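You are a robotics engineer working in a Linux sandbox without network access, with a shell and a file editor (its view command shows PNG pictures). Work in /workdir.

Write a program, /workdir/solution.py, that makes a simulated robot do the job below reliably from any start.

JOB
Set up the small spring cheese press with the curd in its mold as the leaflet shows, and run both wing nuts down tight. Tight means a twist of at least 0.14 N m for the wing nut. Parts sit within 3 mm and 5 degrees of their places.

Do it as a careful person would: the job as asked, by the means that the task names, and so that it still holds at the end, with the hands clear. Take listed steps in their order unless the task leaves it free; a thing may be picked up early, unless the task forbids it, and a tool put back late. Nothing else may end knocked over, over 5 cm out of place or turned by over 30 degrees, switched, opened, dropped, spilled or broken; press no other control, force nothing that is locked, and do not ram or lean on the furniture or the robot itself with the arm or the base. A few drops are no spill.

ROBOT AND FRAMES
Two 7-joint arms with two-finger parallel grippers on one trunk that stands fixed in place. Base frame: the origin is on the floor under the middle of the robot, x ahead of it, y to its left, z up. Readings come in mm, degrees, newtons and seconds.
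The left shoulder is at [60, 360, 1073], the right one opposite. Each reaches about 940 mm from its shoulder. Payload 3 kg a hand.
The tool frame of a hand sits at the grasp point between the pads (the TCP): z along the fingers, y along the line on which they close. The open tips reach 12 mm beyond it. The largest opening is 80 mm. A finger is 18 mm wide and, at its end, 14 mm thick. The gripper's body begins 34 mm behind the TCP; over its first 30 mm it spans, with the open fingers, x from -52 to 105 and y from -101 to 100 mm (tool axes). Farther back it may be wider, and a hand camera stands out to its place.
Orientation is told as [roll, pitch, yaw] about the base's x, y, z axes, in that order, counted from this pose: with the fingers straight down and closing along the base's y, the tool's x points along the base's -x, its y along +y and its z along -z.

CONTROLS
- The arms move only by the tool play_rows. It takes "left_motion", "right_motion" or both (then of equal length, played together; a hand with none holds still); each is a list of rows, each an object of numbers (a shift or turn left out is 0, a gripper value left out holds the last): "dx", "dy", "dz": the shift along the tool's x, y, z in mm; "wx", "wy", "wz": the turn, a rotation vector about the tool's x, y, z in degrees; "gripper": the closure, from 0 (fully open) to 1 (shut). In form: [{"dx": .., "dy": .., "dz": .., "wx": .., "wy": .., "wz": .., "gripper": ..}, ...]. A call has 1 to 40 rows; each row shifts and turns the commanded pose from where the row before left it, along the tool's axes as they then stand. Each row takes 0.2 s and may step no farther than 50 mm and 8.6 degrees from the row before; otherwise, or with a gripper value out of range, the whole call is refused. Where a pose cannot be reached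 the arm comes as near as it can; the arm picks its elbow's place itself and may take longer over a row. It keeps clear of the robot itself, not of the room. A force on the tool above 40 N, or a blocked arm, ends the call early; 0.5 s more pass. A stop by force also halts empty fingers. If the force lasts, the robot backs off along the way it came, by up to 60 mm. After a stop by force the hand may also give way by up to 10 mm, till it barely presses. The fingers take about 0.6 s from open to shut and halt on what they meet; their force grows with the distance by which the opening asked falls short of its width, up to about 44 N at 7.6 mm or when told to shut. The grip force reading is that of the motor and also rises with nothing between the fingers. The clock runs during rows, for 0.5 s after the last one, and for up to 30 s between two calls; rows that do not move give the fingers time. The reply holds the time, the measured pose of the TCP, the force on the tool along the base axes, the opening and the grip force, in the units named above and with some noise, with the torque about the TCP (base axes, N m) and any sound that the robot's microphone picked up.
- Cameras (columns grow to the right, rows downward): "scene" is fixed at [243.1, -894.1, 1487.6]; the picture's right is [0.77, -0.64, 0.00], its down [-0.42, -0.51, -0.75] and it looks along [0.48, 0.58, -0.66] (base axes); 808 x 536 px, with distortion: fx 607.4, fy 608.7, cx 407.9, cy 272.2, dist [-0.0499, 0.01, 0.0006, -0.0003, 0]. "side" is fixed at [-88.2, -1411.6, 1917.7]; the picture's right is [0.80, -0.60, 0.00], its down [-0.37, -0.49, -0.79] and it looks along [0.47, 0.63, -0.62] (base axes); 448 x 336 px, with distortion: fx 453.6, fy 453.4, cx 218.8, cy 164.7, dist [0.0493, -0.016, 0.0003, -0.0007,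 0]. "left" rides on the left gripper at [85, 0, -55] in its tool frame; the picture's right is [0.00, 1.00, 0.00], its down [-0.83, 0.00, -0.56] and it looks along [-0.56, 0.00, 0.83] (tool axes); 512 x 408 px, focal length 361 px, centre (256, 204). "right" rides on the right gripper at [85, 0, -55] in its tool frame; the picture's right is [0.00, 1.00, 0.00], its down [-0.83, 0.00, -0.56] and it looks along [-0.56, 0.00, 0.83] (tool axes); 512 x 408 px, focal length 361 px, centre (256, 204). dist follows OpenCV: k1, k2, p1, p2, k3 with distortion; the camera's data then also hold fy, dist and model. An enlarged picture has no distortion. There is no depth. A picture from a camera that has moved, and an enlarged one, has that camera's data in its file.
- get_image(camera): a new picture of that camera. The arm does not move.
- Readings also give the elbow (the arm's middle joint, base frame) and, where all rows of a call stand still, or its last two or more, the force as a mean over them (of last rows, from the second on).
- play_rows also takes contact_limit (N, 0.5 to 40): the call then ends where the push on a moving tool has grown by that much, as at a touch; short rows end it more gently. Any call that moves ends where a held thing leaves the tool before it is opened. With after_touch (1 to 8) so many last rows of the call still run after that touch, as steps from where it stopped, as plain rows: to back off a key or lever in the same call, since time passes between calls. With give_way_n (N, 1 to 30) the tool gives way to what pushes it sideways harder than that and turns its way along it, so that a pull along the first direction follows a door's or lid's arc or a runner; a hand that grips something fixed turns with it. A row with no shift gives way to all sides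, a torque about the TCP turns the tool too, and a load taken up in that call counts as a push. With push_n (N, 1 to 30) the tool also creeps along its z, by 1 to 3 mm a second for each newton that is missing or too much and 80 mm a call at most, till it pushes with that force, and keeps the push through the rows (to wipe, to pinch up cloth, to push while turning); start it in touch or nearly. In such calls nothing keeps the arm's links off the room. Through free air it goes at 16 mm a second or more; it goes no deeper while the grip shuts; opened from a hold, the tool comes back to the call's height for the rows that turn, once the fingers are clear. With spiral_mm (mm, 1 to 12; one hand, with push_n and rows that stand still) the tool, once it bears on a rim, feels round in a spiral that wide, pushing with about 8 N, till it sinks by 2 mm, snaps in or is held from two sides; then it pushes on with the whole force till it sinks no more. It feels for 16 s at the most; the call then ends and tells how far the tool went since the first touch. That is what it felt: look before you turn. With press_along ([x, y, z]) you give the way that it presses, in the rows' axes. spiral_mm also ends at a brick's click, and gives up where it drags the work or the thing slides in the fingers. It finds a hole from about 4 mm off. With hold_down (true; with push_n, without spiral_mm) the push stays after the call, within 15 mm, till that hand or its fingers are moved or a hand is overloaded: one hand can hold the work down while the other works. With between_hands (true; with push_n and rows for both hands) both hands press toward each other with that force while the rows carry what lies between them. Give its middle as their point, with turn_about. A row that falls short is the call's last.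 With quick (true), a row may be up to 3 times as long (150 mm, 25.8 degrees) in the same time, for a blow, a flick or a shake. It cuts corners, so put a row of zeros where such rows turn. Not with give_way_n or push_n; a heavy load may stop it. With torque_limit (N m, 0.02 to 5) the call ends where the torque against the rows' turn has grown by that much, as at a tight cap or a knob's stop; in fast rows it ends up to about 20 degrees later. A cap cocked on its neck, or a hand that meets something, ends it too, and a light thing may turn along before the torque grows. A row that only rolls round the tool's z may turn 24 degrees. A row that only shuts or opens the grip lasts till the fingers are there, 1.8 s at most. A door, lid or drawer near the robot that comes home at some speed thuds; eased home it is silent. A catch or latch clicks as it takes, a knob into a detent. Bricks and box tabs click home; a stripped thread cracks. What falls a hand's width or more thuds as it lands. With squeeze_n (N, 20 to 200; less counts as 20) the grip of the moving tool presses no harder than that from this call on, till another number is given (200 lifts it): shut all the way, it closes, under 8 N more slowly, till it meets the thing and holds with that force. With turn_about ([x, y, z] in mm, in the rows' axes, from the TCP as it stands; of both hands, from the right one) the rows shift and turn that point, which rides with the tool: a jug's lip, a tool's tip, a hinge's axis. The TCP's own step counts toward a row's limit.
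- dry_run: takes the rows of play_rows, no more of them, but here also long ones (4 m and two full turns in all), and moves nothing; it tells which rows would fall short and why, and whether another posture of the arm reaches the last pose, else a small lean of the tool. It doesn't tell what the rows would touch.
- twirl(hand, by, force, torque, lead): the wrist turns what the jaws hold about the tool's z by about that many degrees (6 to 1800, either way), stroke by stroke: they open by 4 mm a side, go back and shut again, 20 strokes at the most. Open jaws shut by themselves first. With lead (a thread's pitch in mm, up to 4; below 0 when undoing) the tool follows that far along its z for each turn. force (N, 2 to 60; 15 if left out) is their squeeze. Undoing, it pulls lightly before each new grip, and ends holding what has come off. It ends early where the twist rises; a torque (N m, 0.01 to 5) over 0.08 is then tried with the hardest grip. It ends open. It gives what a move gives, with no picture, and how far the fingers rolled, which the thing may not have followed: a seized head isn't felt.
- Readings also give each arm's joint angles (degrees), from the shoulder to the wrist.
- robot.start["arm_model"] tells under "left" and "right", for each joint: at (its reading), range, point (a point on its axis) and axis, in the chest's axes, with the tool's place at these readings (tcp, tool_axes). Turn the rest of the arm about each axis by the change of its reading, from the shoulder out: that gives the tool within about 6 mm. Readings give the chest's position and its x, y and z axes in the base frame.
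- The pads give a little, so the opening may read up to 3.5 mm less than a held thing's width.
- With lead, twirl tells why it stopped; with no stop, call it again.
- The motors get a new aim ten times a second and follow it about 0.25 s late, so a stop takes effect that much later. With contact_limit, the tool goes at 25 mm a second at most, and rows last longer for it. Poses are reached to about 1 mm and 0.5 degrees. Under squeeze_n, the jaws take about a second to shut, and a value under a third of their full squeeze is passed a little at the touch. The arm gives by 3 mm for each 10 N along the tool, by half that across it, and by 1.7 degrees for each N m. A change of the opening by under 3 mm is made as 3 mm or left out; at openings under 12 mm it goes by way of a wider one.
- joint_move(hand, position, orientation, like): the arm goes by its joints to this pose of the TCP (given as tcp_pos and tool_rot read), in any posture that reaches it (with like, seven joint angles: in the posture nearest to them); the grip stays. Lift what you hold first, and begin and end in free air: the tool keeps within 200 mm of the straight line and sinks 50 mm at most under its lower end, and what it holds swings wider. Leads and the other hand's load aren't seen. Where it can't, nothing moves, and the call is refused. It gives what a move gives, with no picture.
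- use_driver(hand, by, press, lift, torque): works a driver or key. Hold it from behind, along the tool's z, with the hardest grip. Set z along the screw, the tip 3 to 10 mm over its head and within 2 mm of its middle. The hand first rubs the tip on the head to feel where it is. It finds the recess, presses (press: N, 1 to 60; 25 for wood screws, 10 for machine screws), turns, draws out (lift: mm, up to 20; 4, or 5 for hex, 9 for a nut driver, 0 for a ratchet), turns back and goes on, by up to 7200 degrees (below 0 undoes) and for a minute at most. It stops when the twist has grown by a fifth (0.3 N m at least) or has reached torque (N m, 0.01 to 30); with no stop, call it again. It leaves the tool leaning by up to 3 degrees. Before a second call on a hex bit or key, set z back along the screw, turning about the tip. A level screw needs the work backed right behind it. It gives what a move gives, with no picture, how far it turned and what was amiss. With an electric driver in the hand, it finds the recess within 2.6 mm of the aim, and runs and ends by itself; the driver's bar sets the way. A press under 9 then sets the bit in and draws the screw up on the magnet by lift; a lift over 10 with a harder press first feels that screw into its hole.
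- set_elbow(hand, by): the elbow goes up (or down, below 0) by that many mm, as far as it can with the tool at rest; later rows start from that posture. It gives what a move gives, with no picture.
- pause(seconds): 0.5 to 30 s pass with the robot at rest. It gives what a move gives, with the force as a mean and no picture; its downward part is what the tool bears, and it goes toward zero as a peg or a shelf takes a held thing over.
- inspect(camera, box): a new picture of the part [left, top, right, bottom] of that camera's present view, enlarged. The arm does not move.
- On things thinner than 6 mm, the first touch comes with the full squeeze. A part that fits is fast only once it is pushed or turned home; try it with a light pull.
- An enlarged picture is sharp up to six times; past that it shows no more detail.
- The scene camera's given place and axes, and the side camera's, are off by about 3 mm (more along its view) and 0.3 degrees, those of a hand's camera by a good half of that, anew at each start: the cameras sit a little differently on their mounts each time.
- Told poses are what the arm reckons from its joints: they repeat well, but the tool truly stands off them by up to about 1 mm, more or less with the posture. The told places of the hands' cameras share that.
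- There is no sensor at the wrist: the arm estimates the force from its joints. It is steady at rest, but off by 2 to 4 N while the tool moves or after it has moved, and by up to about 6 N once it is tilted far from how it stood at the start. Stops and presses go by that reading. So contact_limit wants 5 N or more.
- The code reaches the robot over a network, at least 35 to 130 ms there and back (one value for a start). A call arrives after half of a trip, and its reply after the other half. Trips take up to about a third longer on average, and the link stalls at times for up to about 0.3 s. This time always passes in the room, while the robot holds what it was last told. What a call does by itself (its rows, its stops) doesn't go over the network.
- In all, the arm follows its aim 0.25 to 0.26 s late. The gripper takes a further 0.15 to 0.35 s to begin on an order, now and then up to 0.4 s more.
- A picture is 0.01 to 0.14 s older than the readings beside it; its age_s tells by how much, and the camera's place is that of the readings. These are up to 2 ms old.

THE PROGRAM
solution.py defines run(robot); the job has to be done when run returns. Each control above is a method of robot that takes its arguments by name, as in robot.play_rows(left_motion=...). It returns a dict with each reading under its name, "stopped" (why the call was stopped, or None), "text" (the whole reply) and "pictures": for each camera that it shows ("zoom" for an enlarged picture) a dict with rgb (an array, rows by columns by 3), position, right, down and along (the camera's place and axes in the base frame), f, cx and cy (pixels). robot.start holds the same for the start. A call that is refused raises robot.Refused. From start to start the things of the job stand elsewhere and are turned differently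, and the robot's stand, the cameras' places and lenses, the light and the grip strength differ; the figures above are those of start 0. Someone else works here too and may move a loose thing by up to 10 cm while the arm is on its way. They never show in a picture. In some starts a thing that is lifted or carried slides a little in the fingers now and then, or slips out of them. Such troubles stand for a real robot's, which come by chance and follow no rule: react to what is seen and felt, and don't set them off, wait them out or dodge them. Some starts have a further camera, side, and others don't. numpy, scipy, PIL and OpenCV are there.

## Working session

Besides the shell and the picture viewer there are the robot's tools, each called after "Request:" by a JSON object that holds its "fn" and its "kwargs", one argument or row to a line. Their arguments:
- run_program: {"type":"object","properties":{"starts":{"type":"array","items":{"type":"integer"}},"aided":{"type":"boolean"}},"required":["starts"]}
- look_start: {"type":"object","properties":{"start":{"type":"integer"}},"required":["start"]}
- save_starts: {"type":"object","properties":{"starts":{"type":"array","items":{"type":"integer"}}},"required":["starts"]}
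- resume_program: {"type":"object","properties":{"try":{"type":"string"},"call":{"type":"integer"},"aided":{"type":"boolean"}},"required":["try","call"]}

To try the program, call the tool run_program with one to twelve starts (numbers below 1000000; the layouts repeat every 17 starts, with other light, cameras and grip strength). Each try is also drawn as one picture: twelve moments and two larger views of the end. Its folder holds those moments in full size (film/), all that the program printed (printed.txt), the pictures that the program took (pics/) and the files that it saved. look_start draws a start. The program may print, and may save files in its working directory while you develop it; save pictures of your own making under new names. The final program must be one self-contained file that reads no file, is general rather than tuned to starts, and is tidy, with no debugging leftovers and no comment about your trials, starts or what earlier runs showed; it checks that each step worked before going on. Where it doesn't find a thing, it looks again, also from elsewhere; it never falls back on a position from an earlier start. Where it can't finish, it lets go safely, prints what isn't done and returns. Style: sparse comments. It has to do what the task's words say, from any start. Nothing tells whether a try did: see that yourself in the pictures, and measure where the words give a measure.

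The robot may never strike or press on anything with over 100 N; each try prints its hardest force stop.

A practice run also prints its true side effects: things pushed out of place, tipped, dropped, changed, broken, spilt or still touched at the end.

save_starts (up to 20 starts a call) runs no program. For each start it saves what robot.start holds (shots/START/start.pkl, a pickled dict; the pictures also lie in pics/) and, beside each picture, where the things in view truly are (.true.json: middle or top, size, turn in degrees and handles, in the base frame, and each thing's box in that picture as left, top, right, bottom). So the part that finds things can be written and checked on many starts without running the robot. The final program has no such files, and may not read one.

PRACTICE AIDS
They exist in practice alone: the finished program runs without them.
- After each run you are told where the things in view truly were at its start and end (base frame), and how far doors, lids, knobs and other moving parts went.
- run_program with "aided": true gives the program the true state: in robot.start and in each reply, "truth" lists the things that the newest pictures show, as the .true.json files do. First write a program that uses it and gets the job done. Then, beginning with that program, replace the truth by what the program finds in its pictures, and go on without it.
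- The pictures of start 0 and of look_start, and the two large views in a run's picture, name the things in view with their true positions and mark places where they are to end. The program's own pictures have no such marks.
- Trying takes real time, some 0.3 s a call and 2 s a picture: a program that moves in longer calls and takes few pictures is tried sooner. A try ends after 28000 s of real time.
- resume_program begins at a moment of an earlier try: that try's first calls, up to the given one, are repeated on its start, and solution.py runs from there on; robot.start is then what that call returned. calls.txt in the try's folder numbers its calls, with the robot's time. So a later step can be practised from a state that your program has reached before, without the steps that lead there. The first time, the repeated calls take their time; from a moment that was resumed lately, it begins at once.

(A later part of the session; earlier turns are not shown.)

```bash
cd /workdir; cat src/i_job.py; cat src/b_parts.py
```

```text
# ---------------------------------------------------------------- the job

# The thread, how far a nut runs down it, the twists (N m) for running down and for the last nip, and the jaws' gap as a spanner.
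PITCH, NUT_TRAVEL, SNUG, TIGHT, SPANNER = 1.25, 7.0, 0.2, 0.25, 23.0


class Assembler(Handler):
    def install(self, kind, rod=None):
        def step(doubt):
            if self.scene.placed(kind, rod):
                return True
            if not self.carrier():
                self.forget_seat()
                if not self.scene.loose(kind):
                    self.search(kind)
                side = 0 if rod is None else np.sign(self.scene.rod(rod).pose[1, 3] - self.scene.rod(1 - rod).pose[1, 3])
                thing = max(self.scene.loose(kind), key=lambda t: side * t.pose[1, 3])
                grasp, release = Planner(self.scene, self.arms, thing, self.seat_goal(kind, rod), doubt).plan()
                self.find_seat(grasp and grasp.arm, kind, rod, release)
                self.pick_up(thing, lambda: self.seat_goal(kind, rod), doubt)
            arm = self.carrier()
            self.find_seat(arm, kind, rod, Planner(self.scene, self.arms, arm.held, self.seat_goal(kind, rod), doubt).let_go(arm))
            release = self.line_up(arm, self.seat_goal(kind, rod), doubt)
            if not release.final:
                return self.set_down(arm, release)
            self.forget_seat()
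            (self.start_nut if kind == 'nut' else self.insert)(arm, release, rod)
            return True
        self.persist(step)

    def start_nut(self, arm, release, rod):
        arm.lower(release.tool[2, 3], 8, 5)
        axis = (arm.aim @ arm.load)[:3, 3]
        poses = [rotated(arm.aim, turn(UP, -angle), axis) for angle in range(0, 201, 8)]
        arm.follow(poses, push_n=5, press_along=[float(v) for v in -arm.aim[2, :3]])
        self.check_seat(self.let_go(arm), rod, arm)

    def check_seat(self, thing, rod, arm=None):
        """A nut may stand at any turn and depth on its rod, and it shows where the rod is."""
        if thing.kind != 'nut':
            return super().check_seat(thing, rod, arm)
        if not arm:
            self.follow_press()
            thing.pose = self.seat('nut', rod)
        views, tip = self.examine(thing, arm, arm and arm.aim[:3, :3]), self.scene.rod(rod).pose[:3, 3]
        starts = [pose(tip + (x, y, z), turn(UP, yaw)) for x, y in ((0, 0), (4, 0), (-4, 0), (0, 4), (0, -4))
                  for z in (-1.5, -6) for yaw in range(0, 180, 15)]
        T, score = identify('nut', starts, views, 2.0)
        off = T[:3, 3] - tip
        thing.placed = False
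        if score < SEEN or length(off[:2]) > 9 or not -11 < off[2] < 4 or lean(T) > 15:
            raise Lost(thing)
        self.scene.move_press(pose(off * (1 - UP)))
        thing.pose, thing.placed = T, True

    def straddle(self, arm, nut, across, opening):
        """Lowers the open jaws plumb round a nut, turned by so much from the line of its wings."""
        tools = np.array([pose(np.r_[nut.middle[:2], nut.pose[2, 3] + 17], tool_axes(bearing(nut.pose[:3, 0]) + across + flip))
                          for flip in (0, 180)])
        tool = tools[np.abs(arm.posture(tools)[2] - 40).argmin()]
        self.travel(arm, raised(tool, 35))
        arm.grip(opening)
        arm.settle(raised(tool, 22))
        if not arm.lower(tool[2, 3]) and arm.tool[2, 3] > tool[2, 3] + 3:
            raise Trouble('the fingers met the wings of the nut')

    def run_down(self, arm, nut, gap):
        """Spins a nut down by the tips of its wings, and tells whether it came to a stop."""
        self.straddle(arm, nut, 90, 56)
        by = np.clip(180 * round(2 * gap / PITCH + 3), 360, 1800)
        arm.call('twirl', hand=arm.side, by=float(by), force=15, torque=SNUG, lead=PITCH)
        arm.aim, stopped = arm.tool, bool(arm.stopped)
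        arm.grip(FULLY_OPEN)
        arm.move(raised(arm.aim, 30))
        return stopped

    def nip(self, arm, nut):
        """Bears on the wings with the edges of the pads till the twist is reached or the whole press turns with the nut."""
        self.straddle(arm, nut, -20, SPANNER)
        start = arm.tool

        def twist_on(degrees, step, **options):
            ran = arm.play([{'wz': step}] * round(degrees / step), **options)
            arm.aim = arm.tool
            return ran
        reached = not twist_on(36, 2, torque_limit=TIGHT) and 'torque' in arm.stopped and apart(start, arm.tool) > 15
        if reached:
            twist_on(4, 2)
        twist_on(-20, -10)
        arm.grip(SPANNER + 12)
        arm.move(raised(arm.aim, 30))
        return abs(self.follow_press()) > 1.5 or reached

    def follow_press(self):
        """Tells by how much the press has turned about one of its rods."""
        bar = self.scene.all('bar')[0]
        starts = [rotated(bar.pose, turn(UP, angle), self.scene.rod(rod).pose[:3, 3]) for rod in (0, 1) for angle in range(4, -32, -2)]
        T, score = identify('bar', starts, self.examine(bar), 2.0)
        if score < SEEN:
            raise Lost(self.scene.base)
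        move = T @ inverse(bar.pose)
        turned = bearing(move[:3, 0])
        self.scene.move_press(shifted(rotated(pose(), turn(UP, turned), bar.middle), (apply(move, bar.middle) - bar.middle) * (1 - UP)))
        return turned

    def tighten(self, rod):
        nips_left = 0

        def step(doubt):
            nonlocal nips_left
            nut, tip = self.scene.placed('nut', rod), self.scene.rod(rod).pose[:3, 3]
            if not nut:
                return self.install('nut', rod)
            arm = min(self.arms, key=lambda a: plumb_strain(a, tip) + length(a.tool[:3, 3] - tip) / 1000)
            self.check_seat(nut, rod, arm)
            gap = nut.pose[2, 3] - tip[2] + NUT_TRAVEL
            if nips_left and gap < 3:
                nips_left -= 1
                return self.nip(arm, nut)
            if self.run_down(arm, nut, gap):
                nips_left = 6
                self.follow_press()
        self.persist(step)

    def haul(self, path, doubt):
        base = self.scene.base
        base.pose = path[0]
        arm = self.take(base, lambda: Goal(path[-1:], np.zeros(1), 1.0, 0), doubt)
        try:
            tools = list(path @ inverse(path[0]) @ arm.aim)
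            if length((base.pose - path[0])[:3, 3]) > 10 or not arm.reaches(tools):
                raise Trouble('the base cannot be drawn that way')
            arm.move(*[raised(T, 2.5) for T in tools], tools[-1])
        finally:
            self.let_go(arm)
        self.recognise(base, self.examine(base))

    def bring_base(self):
        """Draws the base to where the arms reach all of it, clearing the way first."""
        scene = self.scene

        def step(doubt):
            if not self.carrier():
                path = best_haul(scene, self.arms, doubt) if doubt < 3.5 else None
                scene.reserved = [] if path is None else [Thing('base', T) for T in path]
                if path is None:
                    return True
                thing = next(in_the_way(scene, self.arms, scene.reserved), None)
                if not thing:
                    return self.haul(path, doubt)
                self.pick_up(thing, lambda: None, doubt)
            self.set_down(self.carrier(), self.line_up(self.carrier(), None, doubt))
        self.persist(step)
        scene.base.placed = True

    def withdraw(self):
        """Puts down whatever is still held and takes both hands away."""
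        def put_down(doubt):
            if self.carrier():
                self.set_down(self.carrier(), self.line_up(self.carrier(), None, doubt))
            return True

        def leave(doubt):
            for arm in self.arms:
                if arm.held:
                    arm.lower(self.scene.table + TIP)
                    self.let_go(arm)
                self.park(arm)
            return True
        for step in (put_down, leave):
            self.deadline = max(arm.time for arm in self.arms) + 200
            try:
                self.persist(step, search=False)
            except Stuck as trouble:
                print(f'could not clear the hands: {trouble}')


def run(robot):
    worker = Assembler(robot)
    steps = [('find the parts', lambda: worker.persist(lambda doubt: worker.look_round())),
             ('draw the base within reach', worker.bring_base)]
    for kind in SEATS:
        rods = (0, 1) if STOCK[kind] == 2 else (None,)
        steps += [(f'put on a {kind}', functools.partial(worker.install, kind, rod)) for rod in rods]
    steps += [(f'tighten wing nut {rod + 1}', functools.partial(worker.tighten, rod)) for rod in (0, 1)]
    try:
        while steps:
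            steps[0][1]()
            steps.pop(0)
    except Stuck as trouble:
        print(f'stopped, because {trouble}; not done: ' + ', '.join(name for name, _ in steps))
    else:
        print('the press is set up and both wing nuts are tight')
    worker.withdraw()


# ---------------------------------------------------------------- the parts

def rectangle(x, y, z):
    return Block.box((-x, x), (-y, y), (z - 1, z)).lines()[4:]


def board(depth, rests):
    pegs = [Tube(0, radius, BOARD, top, (x, -75), False) for radius, top, x in ((4.5, 26, -30), (7, 20, 30), (3.6, 24, 30))]
    return Shape([Block.box((-130, 130), (-depth, depth), (0, BOARD))] + pegs + rests,
                 lines=rectangle(129.5, depth - 0.5, BOARD) + rectangle(130, depth, 0.5), step=6)


ROD_TOP, SLAB, RECESS, BOARD = 159.5, 20.0, 16.0, 12.0
RODS = [(-75.0, 0.0), (75.0, 0.0)]
WING = [(8.2, 2), (12.9, 3.3), (19.25, 12), (18.3, 18.5), (16.8, 20.3), (14.5, 20.6), (12, 19.6), (7.1, 11)]
WINGS = [Block([(side * x, z) for x, z in WING], -2.1, 2.1, axis=1) for side in (-1, 1)]

SHAPES = {
    'mold board': board(110, []),
    'curd board': board(120, [Block.box((x - 4.5, x + 4.5), (-26, 16), (BOARD, 22)) for x in (-45, 45)]),
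    'base': Shape([Block.box((-100, 100), (-62, 62), (0, RECESS)), Tube(48.8, 62, RECESS, SLAB - 1, outline=False)]
                  + [Block.box((50 * side, 100 * side), (-62, 62), (RECESS, SLAB - 1)) for side in (-1, 1)]
                  + [Tube(0, 4, SLAB + 6, ROD_TOP - 1, at) for at in RODS],
                  rings=[(49, SLAB - 1), (50, SLAB), (48.8, RECESS)] + [(3.1, ROD_TOP, at) for at in RODS],
                  lines=rectangle(100.5, 62.5, SLAB) + rectangle(100, 62, 0.5), step=4),
    'rod': Shape([Tube(0, 4, -29.5, -1)], rings=[(3.1, 0), (4, -1), (4, -29.5)], step=0.7),
    'dish': Shape([Tube(46.3, 48.3, 0, 22), Tube(0, 47, 0, 4, outline=False), Tube(30.3, 34, 4, 9, outline=False)],
                  rings=[(48.4, 22), (46.4, 22), (48.3, 0), (34, 11), (32.4, 11), (30.3, 9)], step=4),
    'mold': Shape([Tube(25.9, 29.25, 0, 60)], rings=[(29.25, 60), (26.2, 60), (29.25, 0)], step=2.5),
    'curd': Shape([Tube(0, 24.75, 2, 40)], rings=[(23.5, 42), (24.3, 1)], step=2.5),
    'follower': Shape([Tube(0, 25.35, 1, 11), Tube(0, 8, 12, 30)],
                      rings=[(25.35, 10.8), (24.4, 12), (25.35, 1), (6, 32), (8, 12)], step=2),
    'pusher': Shape([Tube(8.85, 23.5, 0, 30)], rings=[(23.5, 30), (23.5, 0), (8.85, 28.5), (10.35, 30)], step=2),
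    'bar': Shape([Block.box((-96, 96), (-16, 16), (0, 13))],
                 rings=[(r, z, at) for r, z in ((5, 13.2), (5.6, 14)) for at in RODS],
                 lines=rectangle(95, 15, 14) + rectangle(96, 16, 13) + rectangle(96, 16, 1), step=2.5),
    'cup': Shape([Tube(9.1, 12.5, 0, 10), Tube(10.15, 12.5, 10, 11, outline=False), Tube(4.7, 12, 0, 2, outline=False)],
                 rings=[(12.5, 11), (12.5, 0), (10.15, 11), (9.1, 10), (4.7, 2), (4.7, 0)], step=1.2),
    'spring': Shape([Tube(6.3, 8.3, 1, 27)], rings=[(8.3, 27), (6.3, 27), (8.3, 1), (6.3, 1)], step=1.2),
    'washer': Shape([Tube(4.5, 12.5, 0, 2.5)], rings=[(12.5, 2.5), (12.5, 0), (4.95, 2.5)], step=1.2),
    'nut': Shape([Tube(4.2, 8.4, 0, 11)] + WINGS, rings=[(8.4, 0), (8.4, 11), (5, 11), (5, 0)],
                 lines=[line for w in WINGS for i, line in enumerate(w.lines()) if i % 8 < 7], step=1.2),
}

STOCK = {'curd board': 1, 'mold board': 1, 'base': 1, 'bar': 1, 'dish': 1, 'mold': 1, 'curd': 1, 'follower': 1, 'pusher': 1,
         'cup': 2, 'washer': 2, 'nut': 2, 'spring': 2}

# Lightness, redness and yellowness against the wood all round, with their spreads.
COLOURS = {'mold': ((0.55, -0.35, -0.36), (0.35, 0.12, 0.13)), 'curd': ((0.47, -0.27, -0.18), (0.25, 0.09, 0.1)),
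           'follower': ((0.14, 0.1, 0.36), (0.3, 0.12, 0.15)), 'pusher': ((-0.8, 0.42, 0.45), (0.35, 0.2, 0.3)),
           'cup': ((-0.7, 1.45, 0.4), (0.7, 0.45, 0.4)), 'nut': ((-0.4, 0.2, 0.88), (0.65, 0.2, 0.24)),
           'spring': ((-1.4, -0.05, -0.12), (0.5, 0.35, 0.35))}

# For things found by their edges: the height of the rim, and the floors they may stand on above the table.
RIMS = {'mold board': (BOARD, [0]), 'curd board': (BOARD, [0]), 'base': (SLAB, [0]), 'bar': (14, [22, 6]),
        'dish': (22, [0, BOARD]), 'mold': (60, [0, BOARD]), 'pusher': (30, [0, BOARD]), 'washer': (2.5, [20, BOARD, 0])}
PLATFORMS = ('mold board', 'curd board', 'base')

# The leans at which a thing may rest.
LEANS = {'cup': (0, 32, 90, 180), 'spring': (0, 90), 'nut': (0, 90, 124, 180), 'follower': (0, 20, 70, 135),
         'pusher': (0, 20, 90), 'mold': (0, 90), 'curd': (0, 90), 'dish': (0, 10), 'washer': (0, 25)}
REVERSIBLE, HARD_TO_SEE = ('spring', 'curd'), ('nut', 'spring')
# The leans from which a thing falls upright when it is let go.
STEADY = {'nut': 30, 'cup': 32, 'washer': 32, 'spring': 15, 'pusher': 27, 'follower': 27, 'mold': 21, 'curd': 21, 'dish': 21, 'bar': 10}


class Thing:
    def __init__(self, kind, T):
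        self.kind, self.shape, self.pose = kind, SHAPES[kind], T
        self.placed, self.dents = False, []

    @property
    def middle(self):
        return apply(self.pose, self.shape.middle)

    def distance(self, points):
        return self.shape.distance(apply(inverse(self.pose), points))

    def claims(self, kind, point):
        """Whether a thing of that kind, seen at that point, could only be this one."""
        if self.kind in PLATFORMS[:2] and kind not in PLATFORMS:
            return False
        if self.placed and self.shape.radius > 45 > SHAPES[kind].radius:
            return False
        outline = cv2.convexHull(np.float32(apply(self.pose, self.shape.corners)[:, :2]))
        return cv2.pointPolygonTest(outline, (float(point[0]), float(point[1])), True) > -2
```

```bash
cd /workdir; cat src/d_arm.py; cat src/g_look.py
```

```text
# ---------------------------------------------------------------- the arms

PLUMB_TILT = 34.2
CAMERA = pose([85, 0, -55], turn([0, 1, 0], -PLUMB_TILT) @ turn(UP, 90))
TIP, FULLY_OPEN = 12.0, 80.0
UPPER_ARM, FOREARM, FOREARM_BEND, WRIST_BACK, WRIST_SIDE = 326.6, 392.8, 12.1, 207.0, 88.0

PALM = Shape([Block([(-21, -34), (21, -34), (31, -60), (31, -106), (-31, -106), (-31, -60)], -101, 101, axis=1),
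              Block.box((-53, -20), (-30, 30), (-80, -44.5)),
              Block([(20, -52), (94.5, -48.5), (106, -65), (106, -100), (20, -100)], -15, 15, axis=1),
              Block.box((-46, 46), (-92, 92), (-148, -106)),
              Tube(0, 52, -200, -106)])


class Trouble(Exception):
    """A step did not work out."""


class Stuck(Exception):
    """There is no point in trying any more."""


@functools.lru_cache(None)
def fingers(width):
    solids = []
    for side in (-1, 1):
        def y(out):
            return side * (width / 2 + out)
        solids.append(Block([(y(0), -6.5), (y(0), TIP), (y(14.5), TIP), (y(14.5), -6.5)], -9, 9, axis=0))
        solids.append(Block([(y(8), -6.5), (y(15.5), -6.5), (y(23), -34), (y(8), -34)], -10.5, 10.5, axis=0))
    return Shape(solids)


def finger_marks(width):
    """The edges of the pads that the hand's own camera sees."""
    seam, back, front, rear = 9.5, 14.2, 9.0, -6.3
    lines = [((seam, rear + 1), (seam, front - 1.5)), ((back, rear + 1), (back, front - 1.5)),
             ((2, front), (back - 1, front)), ((1, rear), (seam, rear)), ((back, rear), (back + 1.6, rear))]
    return Shape([Block.box((-9, 9), (-1, 1), (-1, 1))], step=0.7,
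                 lines=[[(9, side * (width / 2 + y), z) for y, z in line] for side in (-1, 1) for line in lines])


def twist(T):
    return bearing(align(T[:3, 2], -UP) @ T[:3, 1]) - 90


def slant(T):
    return 180 - lean(T)


def row(A, B):
    step = inverse(A) @ B
    return dict(zip(('dx', 'dy', 'dz', 'wx', 'wy', 'wz'), map(float, np.r_[step[:3, 3], rotvec(step[:3, :3])])))


class Arm:
    """tool is where the hand is and aim where it was sent; a held thing has the pose load in the tool's frame.

    source is the tool pose in which it was taken, sighted the one for which its seat has been measured.
    """

    def __init__(self, robot, side):
        self.robot, self.side = robot, side
        model = robot.start['arm_model'][side]
        self.shoulder = np.array(robot.start['chest position']) + model['point'][0]
        self.mid_roll = np.mean(model['range'][6]) * (1 if side == 'left' else -1)
        self.lens = robot.get_image(camera=side)['pictures'][side]
        self.mount, self.offset = np.zeros(3), np.zeros(3)
        self.held = self.load = self.held_width = self.squash = self.source = self.sighted = None
        self.read(robot.start)
        self.aim = self.tool

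    def read(self, reply):
        def value(name):
            return np.array(reply[f'{self.side}_{name}'], float)
        turned = Rotation.from_euler('xyz', value('tool_rot'), degrees=True).as_matrix()
        self.tool = pose(value('tcp_pos') + self.offset, turned @ tool_axes(0))
        self.elbow, self.width, self.squeeze = value('elbow'), float(value('grip_width')), float(value('gripper_force'))
        self.stopped, self.time = reply['stopped'], reply['time']

    def call(self, control, **arguments):
        try:
            self.read(getattr(self.robot, control)(**arguments))
        except self.robot.Refused as refusal:
            self.aim = self.tool
            raise Trouble(str(refusal))

    def posture(self, tools):
        """Wrist point, forearm direction and roll of the last joint, with the elbow up."""
        x, y, z, tcp = np.moveaxis(tools[..., :3, :], -1, 0)
        forearm = unit(tcp - self.shoulder) - 0.6 * UP
        for _ in range(5):
            out = unit(forearm - dot(forearm, z)[..., None] * z)
            wrist = tcp - WRIST_BACK * z - WRIST_SIDE * out
            line = wrist - self.shoulder
            span = np.linalg.norm(line, axis=-1, keepdims=True)
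            cosine = (span ** 2 + FOREARM ** 2 - UPPER_ARM ** 2) / (2 * span * FOREARM)
            rise = np.arcsin(line[..., 2:] / span) - np.arccos(np.minimum(cosine, 1)) - np.radians(FOREARM_BEND)
            forearm = unit(line * (1 - UP)) * np.cos(rise) + UP * np.sin(rise)
        return wrist, forearm, wrap(np.degrees(np.arctan2(-dot(out, y), -dot(out, x))) - self.mid_roll)

    def strain(self, tools):
        """0 for an easy pose, more near the limits of the arm, infinite beyond them."""
        wrist, forearm, roll = self.posture(tools)
        z = tools[..., :3, 2]
        outward = unit((wrist - self.shoulder) * (1 - UP))
        facing = dot(unit(tools[..., :3, 3] - WRIST_BACK * z - wrist), unit(outward - dot(outward, z)[..., None] * z))
        room = np.array([(UPPER_ARM + FOREARM - 5 - np.linalg.norm(wrist - self.shoulder, axis=-1)) / 35,
                         (150 - np.abs(roll)) / 30, (between(forearm, z) - 10) / 12, (facing - 0.3) / 0.3])
        return np.where(room.min(0) < 0, np.inf, 2 * (np.maximum(1 - room, 0) ** 2).sum(0))

    def links(self, tools):
        """The middles of balls that cover the wrist and the forearm."""
        wrist, forearm, _ = self.posture(tools)
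        across = unit(np.cross(forearm, tools[..., :3, 2]))
        return np.stack([wrist - back * forearm + side * across for back in (0, 70, 140) for side in (-65, 0, 65)], -2)

    def glide(self, A, B, stride, swing=7.5):
        """Poses along a straight line, turning the way round that the wrist allows."""
        spin = wrap(twist(B) - twist(A))
        bearings = [bearing(T[:3, 3] - self.shoulder) for T in (A, B)]
        allowed = self.posture(B)[2] - self.posture(A)[2] + wrap(bearings[1] - bearings[0])
        if abs(spin) > 20:
            spin += 360 * round((allowed - spin) / 360)
        leans = [rotvec(align(-UP, T[:3, 2])) for T in (A, B)]
        turned = np.hypot(spin, length(leans[1] - leans[0])) * 1.08
        count = int(max(length(B[:3, 3] - A[:3, 3]) / stride, turned / swing)) + 1
        return [pose(A[:3, 3] + t * (B[:3, 3] - A[:3, 3]),
                     Rotation.from_rotvec(leans[0] + t * (leans[1] - leans[0]), degrees=True).as_matrix()
                     @ tool_axes(twist(A) + t * spin)) for t in np.r_[(np.arange(count) + 0.5) / count, 1]]

    def track(self, goals, stride, swing=7.5):
        poses = [self.aim]
        for goal in goals:
            poses += self.glide(poses[-1], goal, stride, swing)
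        return poses

    def reaches(self, goals):
        poses = self.track(goals, 250, 45)
        poses = [poses[i] for i in np.unique(np.linspace(0, len(poses) - 1, 41).round().astype(int))]
        rows = [row(A, B) for A, B in zip(poses, poses[1:])]
        try:
            return 'every row is in reach' in self.robot.dry_run(**{f'{self.side}_motion': rows})['text']
        except self.robot.Refused:
            return False

    def play(self, rows, **options):
        """Plays rows and tells whether all of them ran."""
        for first in range(0, len(rows), 40):
            self.call('play_rows', **{f'{self.side}_motion': rows[first:first + 40]}, **options)
            if self.stopped:
                break
        if self.stopped or 'push_n' in options:
            self.aim = self.tool
        return not self.stopped

    def follow(self, poses, **options):
        self.aim = poses[-1]
        return self.play([row(A, B) for A, B in zip(poses, poses[1:])], **options)

    def move(self, *goals):
        """Goes through free air."""
        stride = 25 if self.held else 45
        for way in (goals, goals[-1:]):
            poses = self.track(way, stride)
            if not self.follow(poses + poses[-1:]):
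                raise Trouble(self.stopped)
            miss = max(length(self.tool[:3, 3] - self.aim[:3, 3]) / 4, apart(self.tool, self.aim) / 3)
            if miss < 1:
                return
            self.aim = self.tool
            if miss > 4:
                break
        raise Trouble('the hand fell short of its aim')

    def settle(self, goal):
        """Goes to a pose and trims away what the hand stands off it."""
        self.move(goal)
        for _ in range(2):
            if length((goal - self.tool)[:2, 3]) > 0.4 or apart(goal, self.tool) > 0.45:
                aim = goal @ inverse(self.tool) @ self.aim
                self.follow([self.aim, raised(aim, 3), aim, aim])

    def lower(self, level, slow_over=4.0, limit=7):
        """Sinks to a height, slowly at the end, and tells whether nothing was in the way."""
        depth = self.tool[2, 3] - level
        slow = np.clip(depth, 0, slow_over)
        depths = np.r_[np.arange(0, depth - slow, 4), np.arange(depth - slow, depth, 1.5), depth, depth]
        start, above = self.aim, self.aim[2, 3] - self.tool[2, 3]
        free = self.follow(list(raised(start, -depths)), contact_limit=limit)
        if not free:
            self.aim = raised(start, self.tool[2, 3] + above - start[2, 3])
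        return free and self.tool[2, 3] < level + 2

    def rest(self, seconds):
        self.call('pause', seconds=seconds)
        if length((self.aim - self.tool)[:3, 3]) > 2.5 or apart(self.aim, self.tool) > 2:
            self.aim = self.tool

    def raise_elbow(self):
        plane = unit(np.cross(self.posture(self.tool)[0] - self.shoulder, UP))
        if abs((self.elbow - self.shoulder) @ plane) > 45:
            self.call('set_elbow', hand=self.side, by=250)
            self.aim = self.tool

    def grip(self, width, **options):
        return self.play([{'gripper': float(np.clip(1 - width / FULLY_OPEN, 0, 1))}], **options)

    def calibrate(self, views):
        """Finds how the camera sits on its mount from where it sees the fingers."""
        views = [View(v.rgb, CAMERA, v.f, v.centre) for v in views]
        marks = finger_marks(self.width)
        starts = [pose(CAMERA[:3, :3] @ p) for p in itertools.product((-3, 0, 3), (-3, 0, 3), (-4, 0, 4))]
        found = best_fit([Fit(marks, T, views, (4, 4, 4, 0.01, 0.01, 0.01), 0.01) for T in starts], (1.0, 0.6, 0.4, 0.25, 0.2))
        self.mount = -found.pose[:3, 3]
        return found.score

    def sight(self, tool, covers=(), past_load=True):
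        own = [(fingers(round(self.width)), tool, 0.9)]
        if self.held and past_load:
            own.append((self.held.shape, tool @ self.load, 1.5))
        return Sight(tool @ shifted(CAMERA, self.mount), self.lens['f'], (self.lens['cx'], self.lens['cy']),
                     self.lens['rgb'].shape[1::-1], own + list(covers))

    def view(self, point=None, radius=0.0, covers=(), past_load=True):
        """A picture of the hand camera, enlarged round a point if one is given."""
        if point is None:
            shot = self.robot.get_image(camera=self.side)['pictures'][self.side]
        else:
            sight = self.sight(self.tool)
            half = sight.size / 2 * np.clip(radius * sight.f / max(sight.depth(point), 20) / (sight.size[1] / 2), 1 / 6, 1)
            middle = np.clip(sight.project(point), half, sight.size - half)
            box = [int(round(v)) for v in np.r_[middle - half, middle + half]]
            shot = self.robot.inspect(camera=self.side, box=box)['pictures']['zoom']
        axes = Rotation.from_matrix(np.c_[shot['right'], shot['down'], shot['along']]).as_matrix()
        told, self.tool = self.tool, pose(shot['position'], axes) @ inverse(CAMERA)
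        # The readings stand a little off the camera's place; keep them in step with it.
        drift = 0.3 * np.clip((self.tool - told)[:3, 3], -1, 1)
        self.offset, self.aim = self.offset + drift, shifted(self.aim, drift)
        sight = self.sight(self.tool, covers, past_load)
        return View(shot['rgb'], sight.camera, shot['f'], (shot['cx'] - 0.5, shot['cy'] - 0.5), sight.covers)


# ---------------------------------------------------------------- moving and looking

PARKING = {'left': (450, 450, 1080), 'right': (450, -450, 1080)}
SURVEY = {'left': (-30, 110, 250), 'right': (-170, -320, -470, -620)}
SURVEY_ROWS, SURVEY_HEIGHT = (670, 850), 1100
SURE, SEEN, FAINT = 0.33, 0.25, 0.19
CARRYING_HEIGHT = 16


class Lost(Trouble):
    """A thing is not where it was."""

    def __init__(self, thing):
        super().__init__(f'the {thing.kind} is not where it was')
        self.thing = thing


class Looker:
    """Moves the two hands over the table, one at a time, and keeps track of the things on it."""

    def __init__(self, robot):
        self.scene = None
        self.arms = [Arm(robot, side) for side in ('left', 'right')]

    def park(self, arm):
        if length(arm.aim[:3, 3] - PARKING[arm.side]) > 10:
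            self.go(arm, pose(PARKING[arm.side], tool_axes(0)))

    def travel(self, arm, goal):
        for other in self.arms:
            if other is not arm:
                self.park(other)
        self.go(arm, goal)

    def headroom(self, arm, tools, margin):
        terrain = self.scene.terrain(without=[arm.held])
        room = terrain.headroom(arm, tools, [arm.width], margin)
        if arm.held:
            room = np.minimum(room, terrain.gap(apply_all(tools @ arm.load, arm.held.shape.skin(8)), margin + 2))
        return room

    def over(self, arm, goals):
        """A way through the goals that rises over whatever stands between them; a load is kept low all the way."""
        if not self.scene:
            return goals
        line = np.array(arm.track(goals, 12, 5))
        heights, room = line[:, 2, 3], self.headroom(arm, line, 10)
        if arm.held and len(line) > 12 and not self.scene.missing():
            steps = np.arange(len(line))
            needed = np.r_[heights[0], (heights - room + CARRYING_HEIGHT)[1:-1], heights[-1]]
            profile = (needed - 14 * np.maximum(np.abs(steps[:, None] - steps) - 2, 0)).max(1)
            return list(raised(line, profile - heights)[np.r_[steps[:-1:4], -1]]) + goals[-1:]
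        if room.min() > 12:
            return goals
        level = (heights - room).max() + 18
        return [raised(T, max(level - T[2, 3], 0)) for T in [arm.aim] + goals] + goals[-1:]

    def exposure(self, arm, goals):
        """Grows with the length of a way, the height of the load on it and its nearness to the table's edge."""
        tools = np.array(arm.track(self.over(arm, goals), 25))
        loads = (tools @ arm.load)[:, :3, 3]
        return (loads[:, 2] - self.scene.table + 30 + 6 * np.maximum(50 - self.scene.inland(loads), 0) + 30 * arm.strain(tools)).sum()

    def go(self, arm, goal):
        easy = pose(np.r_[arm.shoulder[:2] + 620 * unit((goal[:3, 3] - arm.shoulder)[:2]), goal[2, 3] + 60], tool_axes(twist(goal)))
        routes = [[goal], [easy, goal], [pose(PARKING[arm.side], tool_axes(0)), goal]]
        if arm.held and length((goal - arm.aim)[:2, 3]) > 130:
            detours = [[shifted(goal, 130 * heading(side)), goal] for side in range(0, 360, 30)]
            routes = sorted([[goal]] + detours, key=lambda goals: self.exposure(arm, goals))[:2] + routes
        for goals in routes:
            way = self.over(arm, goals)
            if np.isfinite(arm.strain(np.array(arm.track(way, 40, 15)[3:-1] or way))).all() and arm.reaches(way):
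                break
        else:
            way = self.over(arm, [goal])
            if not arm.reaches(way):
                arm.raise_elbow()
                raise Trouble('the arm finds no way there')
        arm.move(*way)
        arm.raise_elbow()

    def survey(self, near=None, shift=(0, 0)):
        """Plumb views of the whole table, or of the part near a point."""
        views = []
        for arm in self.arms:
            ys, (front, back) = SURVEY[arm.side], SURVEY_ROWS
            eyes = np.array([(front, y, SURVEY_HEIGHT) for y in ys] + [(back, y, SURVEY_HEIGHT) for y in ys[::-1]]) + np.r_[shift, 0]
            marks = []
            for eye in (e for e in eyes if near is None or length((e - near)[:2]) < 230):
                tools = np.array([pose(eye - R @ CAMERA[:3, 3], R) for R in (tool_axes(yaw, PLUMB_TILT) for yaw in ALL_ROUND)])
                self.travel(arm, tools[(3 * arm.strain(tools) + np.abs(arm.posture(tools)[2] - arm.posture(arm.tool)[2]) / 180).argmin()])
                if not self.scene and len(marks) < 6:
                    marks += [arm.view(apply(arm.tool, [9, side * 48, 2]), 20) for side in (-1, 1)]
                views.append((arm, arm.view(), arm.mount))
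            if marks:
                arm.calibrate(marks)
        for arm, view, mount in views:
            view.shift(view.camera[:3, :3] @ CAMERA[:3, :3].T @ (arm.mount - mount))
        return Mosaic([view for _, view, _ in views])

    def vantages(self, arm, thing, turns, covers):
        """The cost and the two tool poses, alike in their turn, that show a thing best from either side."""
        spots = np.array([(u * d, v * d, d) for d in np.add((100, 135, 185, 255), 1.2 * thing.shape.radius)
                          for u in (-0.36, -0.2, 0, 0.2, 0.36) for v in (-0.3, -0.1, 0.1)])
        tools = np.array([shifted(pose(thing.middle, R), -apply(CAMERA, spots) @ R.T) for R in turns])
        costs = arm.strain(tools) + spots[:, 2] / 130 + np.abs(spots[:, 1] / spots[:, 2] + 0.1)
        ok = np.isfinite(costs)
        costs[ok] += np.where(self.headroom(arm, tools[ok], 8) < 10, np.inf, 0)
        rays = spots[:, :2] / spots[:, 2:]
        parallax = np.linalg.norm(rays[:, None] - rays, axis=-1)
        pairing = 18 * np.maximum(0.3 - parallax, 0) - 3 * parallax
        turning = apart(tools[:, 0], arm.tool) / 150
        best = np.inf, []
        for i in np.argsort((costs[:, None] + costs[..., None] + pairing).min((1, 2)) + turning)[:3]:
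            for j in np.flatnonzero(np.isfinite(costs[i])):
                sight = arm.sight(tools[i, j], covers)
                whole = thing.shape.edges(apply(inverse(thing.pose), sight.eye))[0]
                costs[i, j] += 5 * (1 - len(sight.outline(thing.shape, thing.pose)[0]) / len(whole)) ** 1.5
            totals = costs[i, :, None] + costs[i] + pairing + turning[i]
            if totals.min() < best[0]:
                pair = tools[i, list(np.unravel_index(totals.argmin(), totals.shape))]
                best = totals.min(), sorted(pair, key=lambda T: length((T - arm.tool)[:3, 3]))
        return best

    def picture(self, arm, thing):
        return arm.view(thing.middle, 1.15 * thing.shape.radius + 12, self.scene.covers(thing.middle, [thing, arm.held]))

    def examine(self, thing, arm=None, axes=None):
        """Two close pictures of a thing, by the given arm and with its tool's axes as given if that can be."""
        covers = self.scene.covers(thing.middle, [thing] + [a.held for a in self.arms])
        cost, tools = (np.inf, []) if axes is None else self.vantages(arm, thing, [axes], covers)
        if cost > 8:
            turns = [tool_axes(yaw, tilt) for yaw in ALL_ROUND[::2] for tilt in (15, PLUMB_TILT)]
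            for other in [arm] if arm else self.arms:
                found = self.vantages(other, thing, turns, covers)
                extra = 2 + length((thing.middle - other.tool[:3, 3])[:2]) / 300
                if found[0] + extra < cost:
                    cost, tools, arm = found[0] + extra, found[1], other
        if not tools:
            raise Trouble(f'no hand can look at the {thing.kind}')
        views = []
        for tool in tools:
            self.travel(arm, tool)
            views.append(self.picture(arm, thing))
        return views

    def recognise(self, thing, views):
        """Finds in close pictures how a loose thing rests."""
        kind, middle = thing.kind, thing.middle
        guesses = [thing.pose]
        if kind == 'base':
            rod = apply(thing.pose, [*RODS[0], 0])
            guesses = [rotated(self.scene.on_table(thing.pose), turn(UP, yaw), rod) for yaw in (0, -6, 6, -12, 12)]
        starts = [shifted(T, (x, y, 0)) for T in guesses for x, y in itertools.product((0, -7, 7), repeat=2)]
        floors = [-np.inf]
        if kind in LEANS:
            point = colour_middle(kind, middle, views) if kind in COLOURS else middle
            floors = np.unique(self.scene.floors(point, 0.6 * thing.shape.radius))
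            starts += resting_poses(kind, point, floors)
        T, score = identify(kind, starts, views, floor=floors[0])
        if score < (FAINT if kind == 'spring' else SEEN):
            raise Lost(thing)
        if kind == 'base':
            self.scene.move_press(T @ inverse(thing.pose))
        thing.pose = T

    def take_stock(self, mosaic, kind):
        """Adds the things of a kind that show in a survey, and tells whether all are known now."""
        missing = STOCK[kind] - len(self.scene.all(kind))
        for T, score in self.scene.candidates(kind, mosaic, missing + 3):
            thing = Thing(kind, T)
            if missing and not any(t.claims(kind, thing.middle) for t in self.scene.things):
                self.scene.things.append(thing)
                try:
                    if score < SURE or kind in HARD_TO_SEE:
                        self.recognise(thing, self.examine(thing))
                    missing -= 1
                except Trouble:
                    self.scene.things.remove(thing)
        return not missing

    def search(self, kind, near=None):
        for where in ([{'near': near}] if near is not None else []) + [{}, {'shift': (-60, 70)}, {'shift': (25, -70)}]:
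            if self.take_stock(self.survey(**where), kind):
                return
        raise Stuck(f'no {kind} is to be found')

    def look_round(self):
        self.scene = None
        mosaic = self.survey()
        self.scene = Scene(mosaic)
        for kind in STOCK:
            self.take_stock(mosaic, kind)
            if kind == 'mold board' and self.scene.things:
                self.scene.table = float(np.mean([t.pose[2, 3] for t in self.scene.things]))
        if self.scene.missing():
            mosaic = self.survey(shift=(-60, 70))
            for kind in self.scene.missing():
                self.take_stock(mosaic, kind)
        if not self.scene.all('base'):
            self.search('base')
        self.scene.level()
        return True
```

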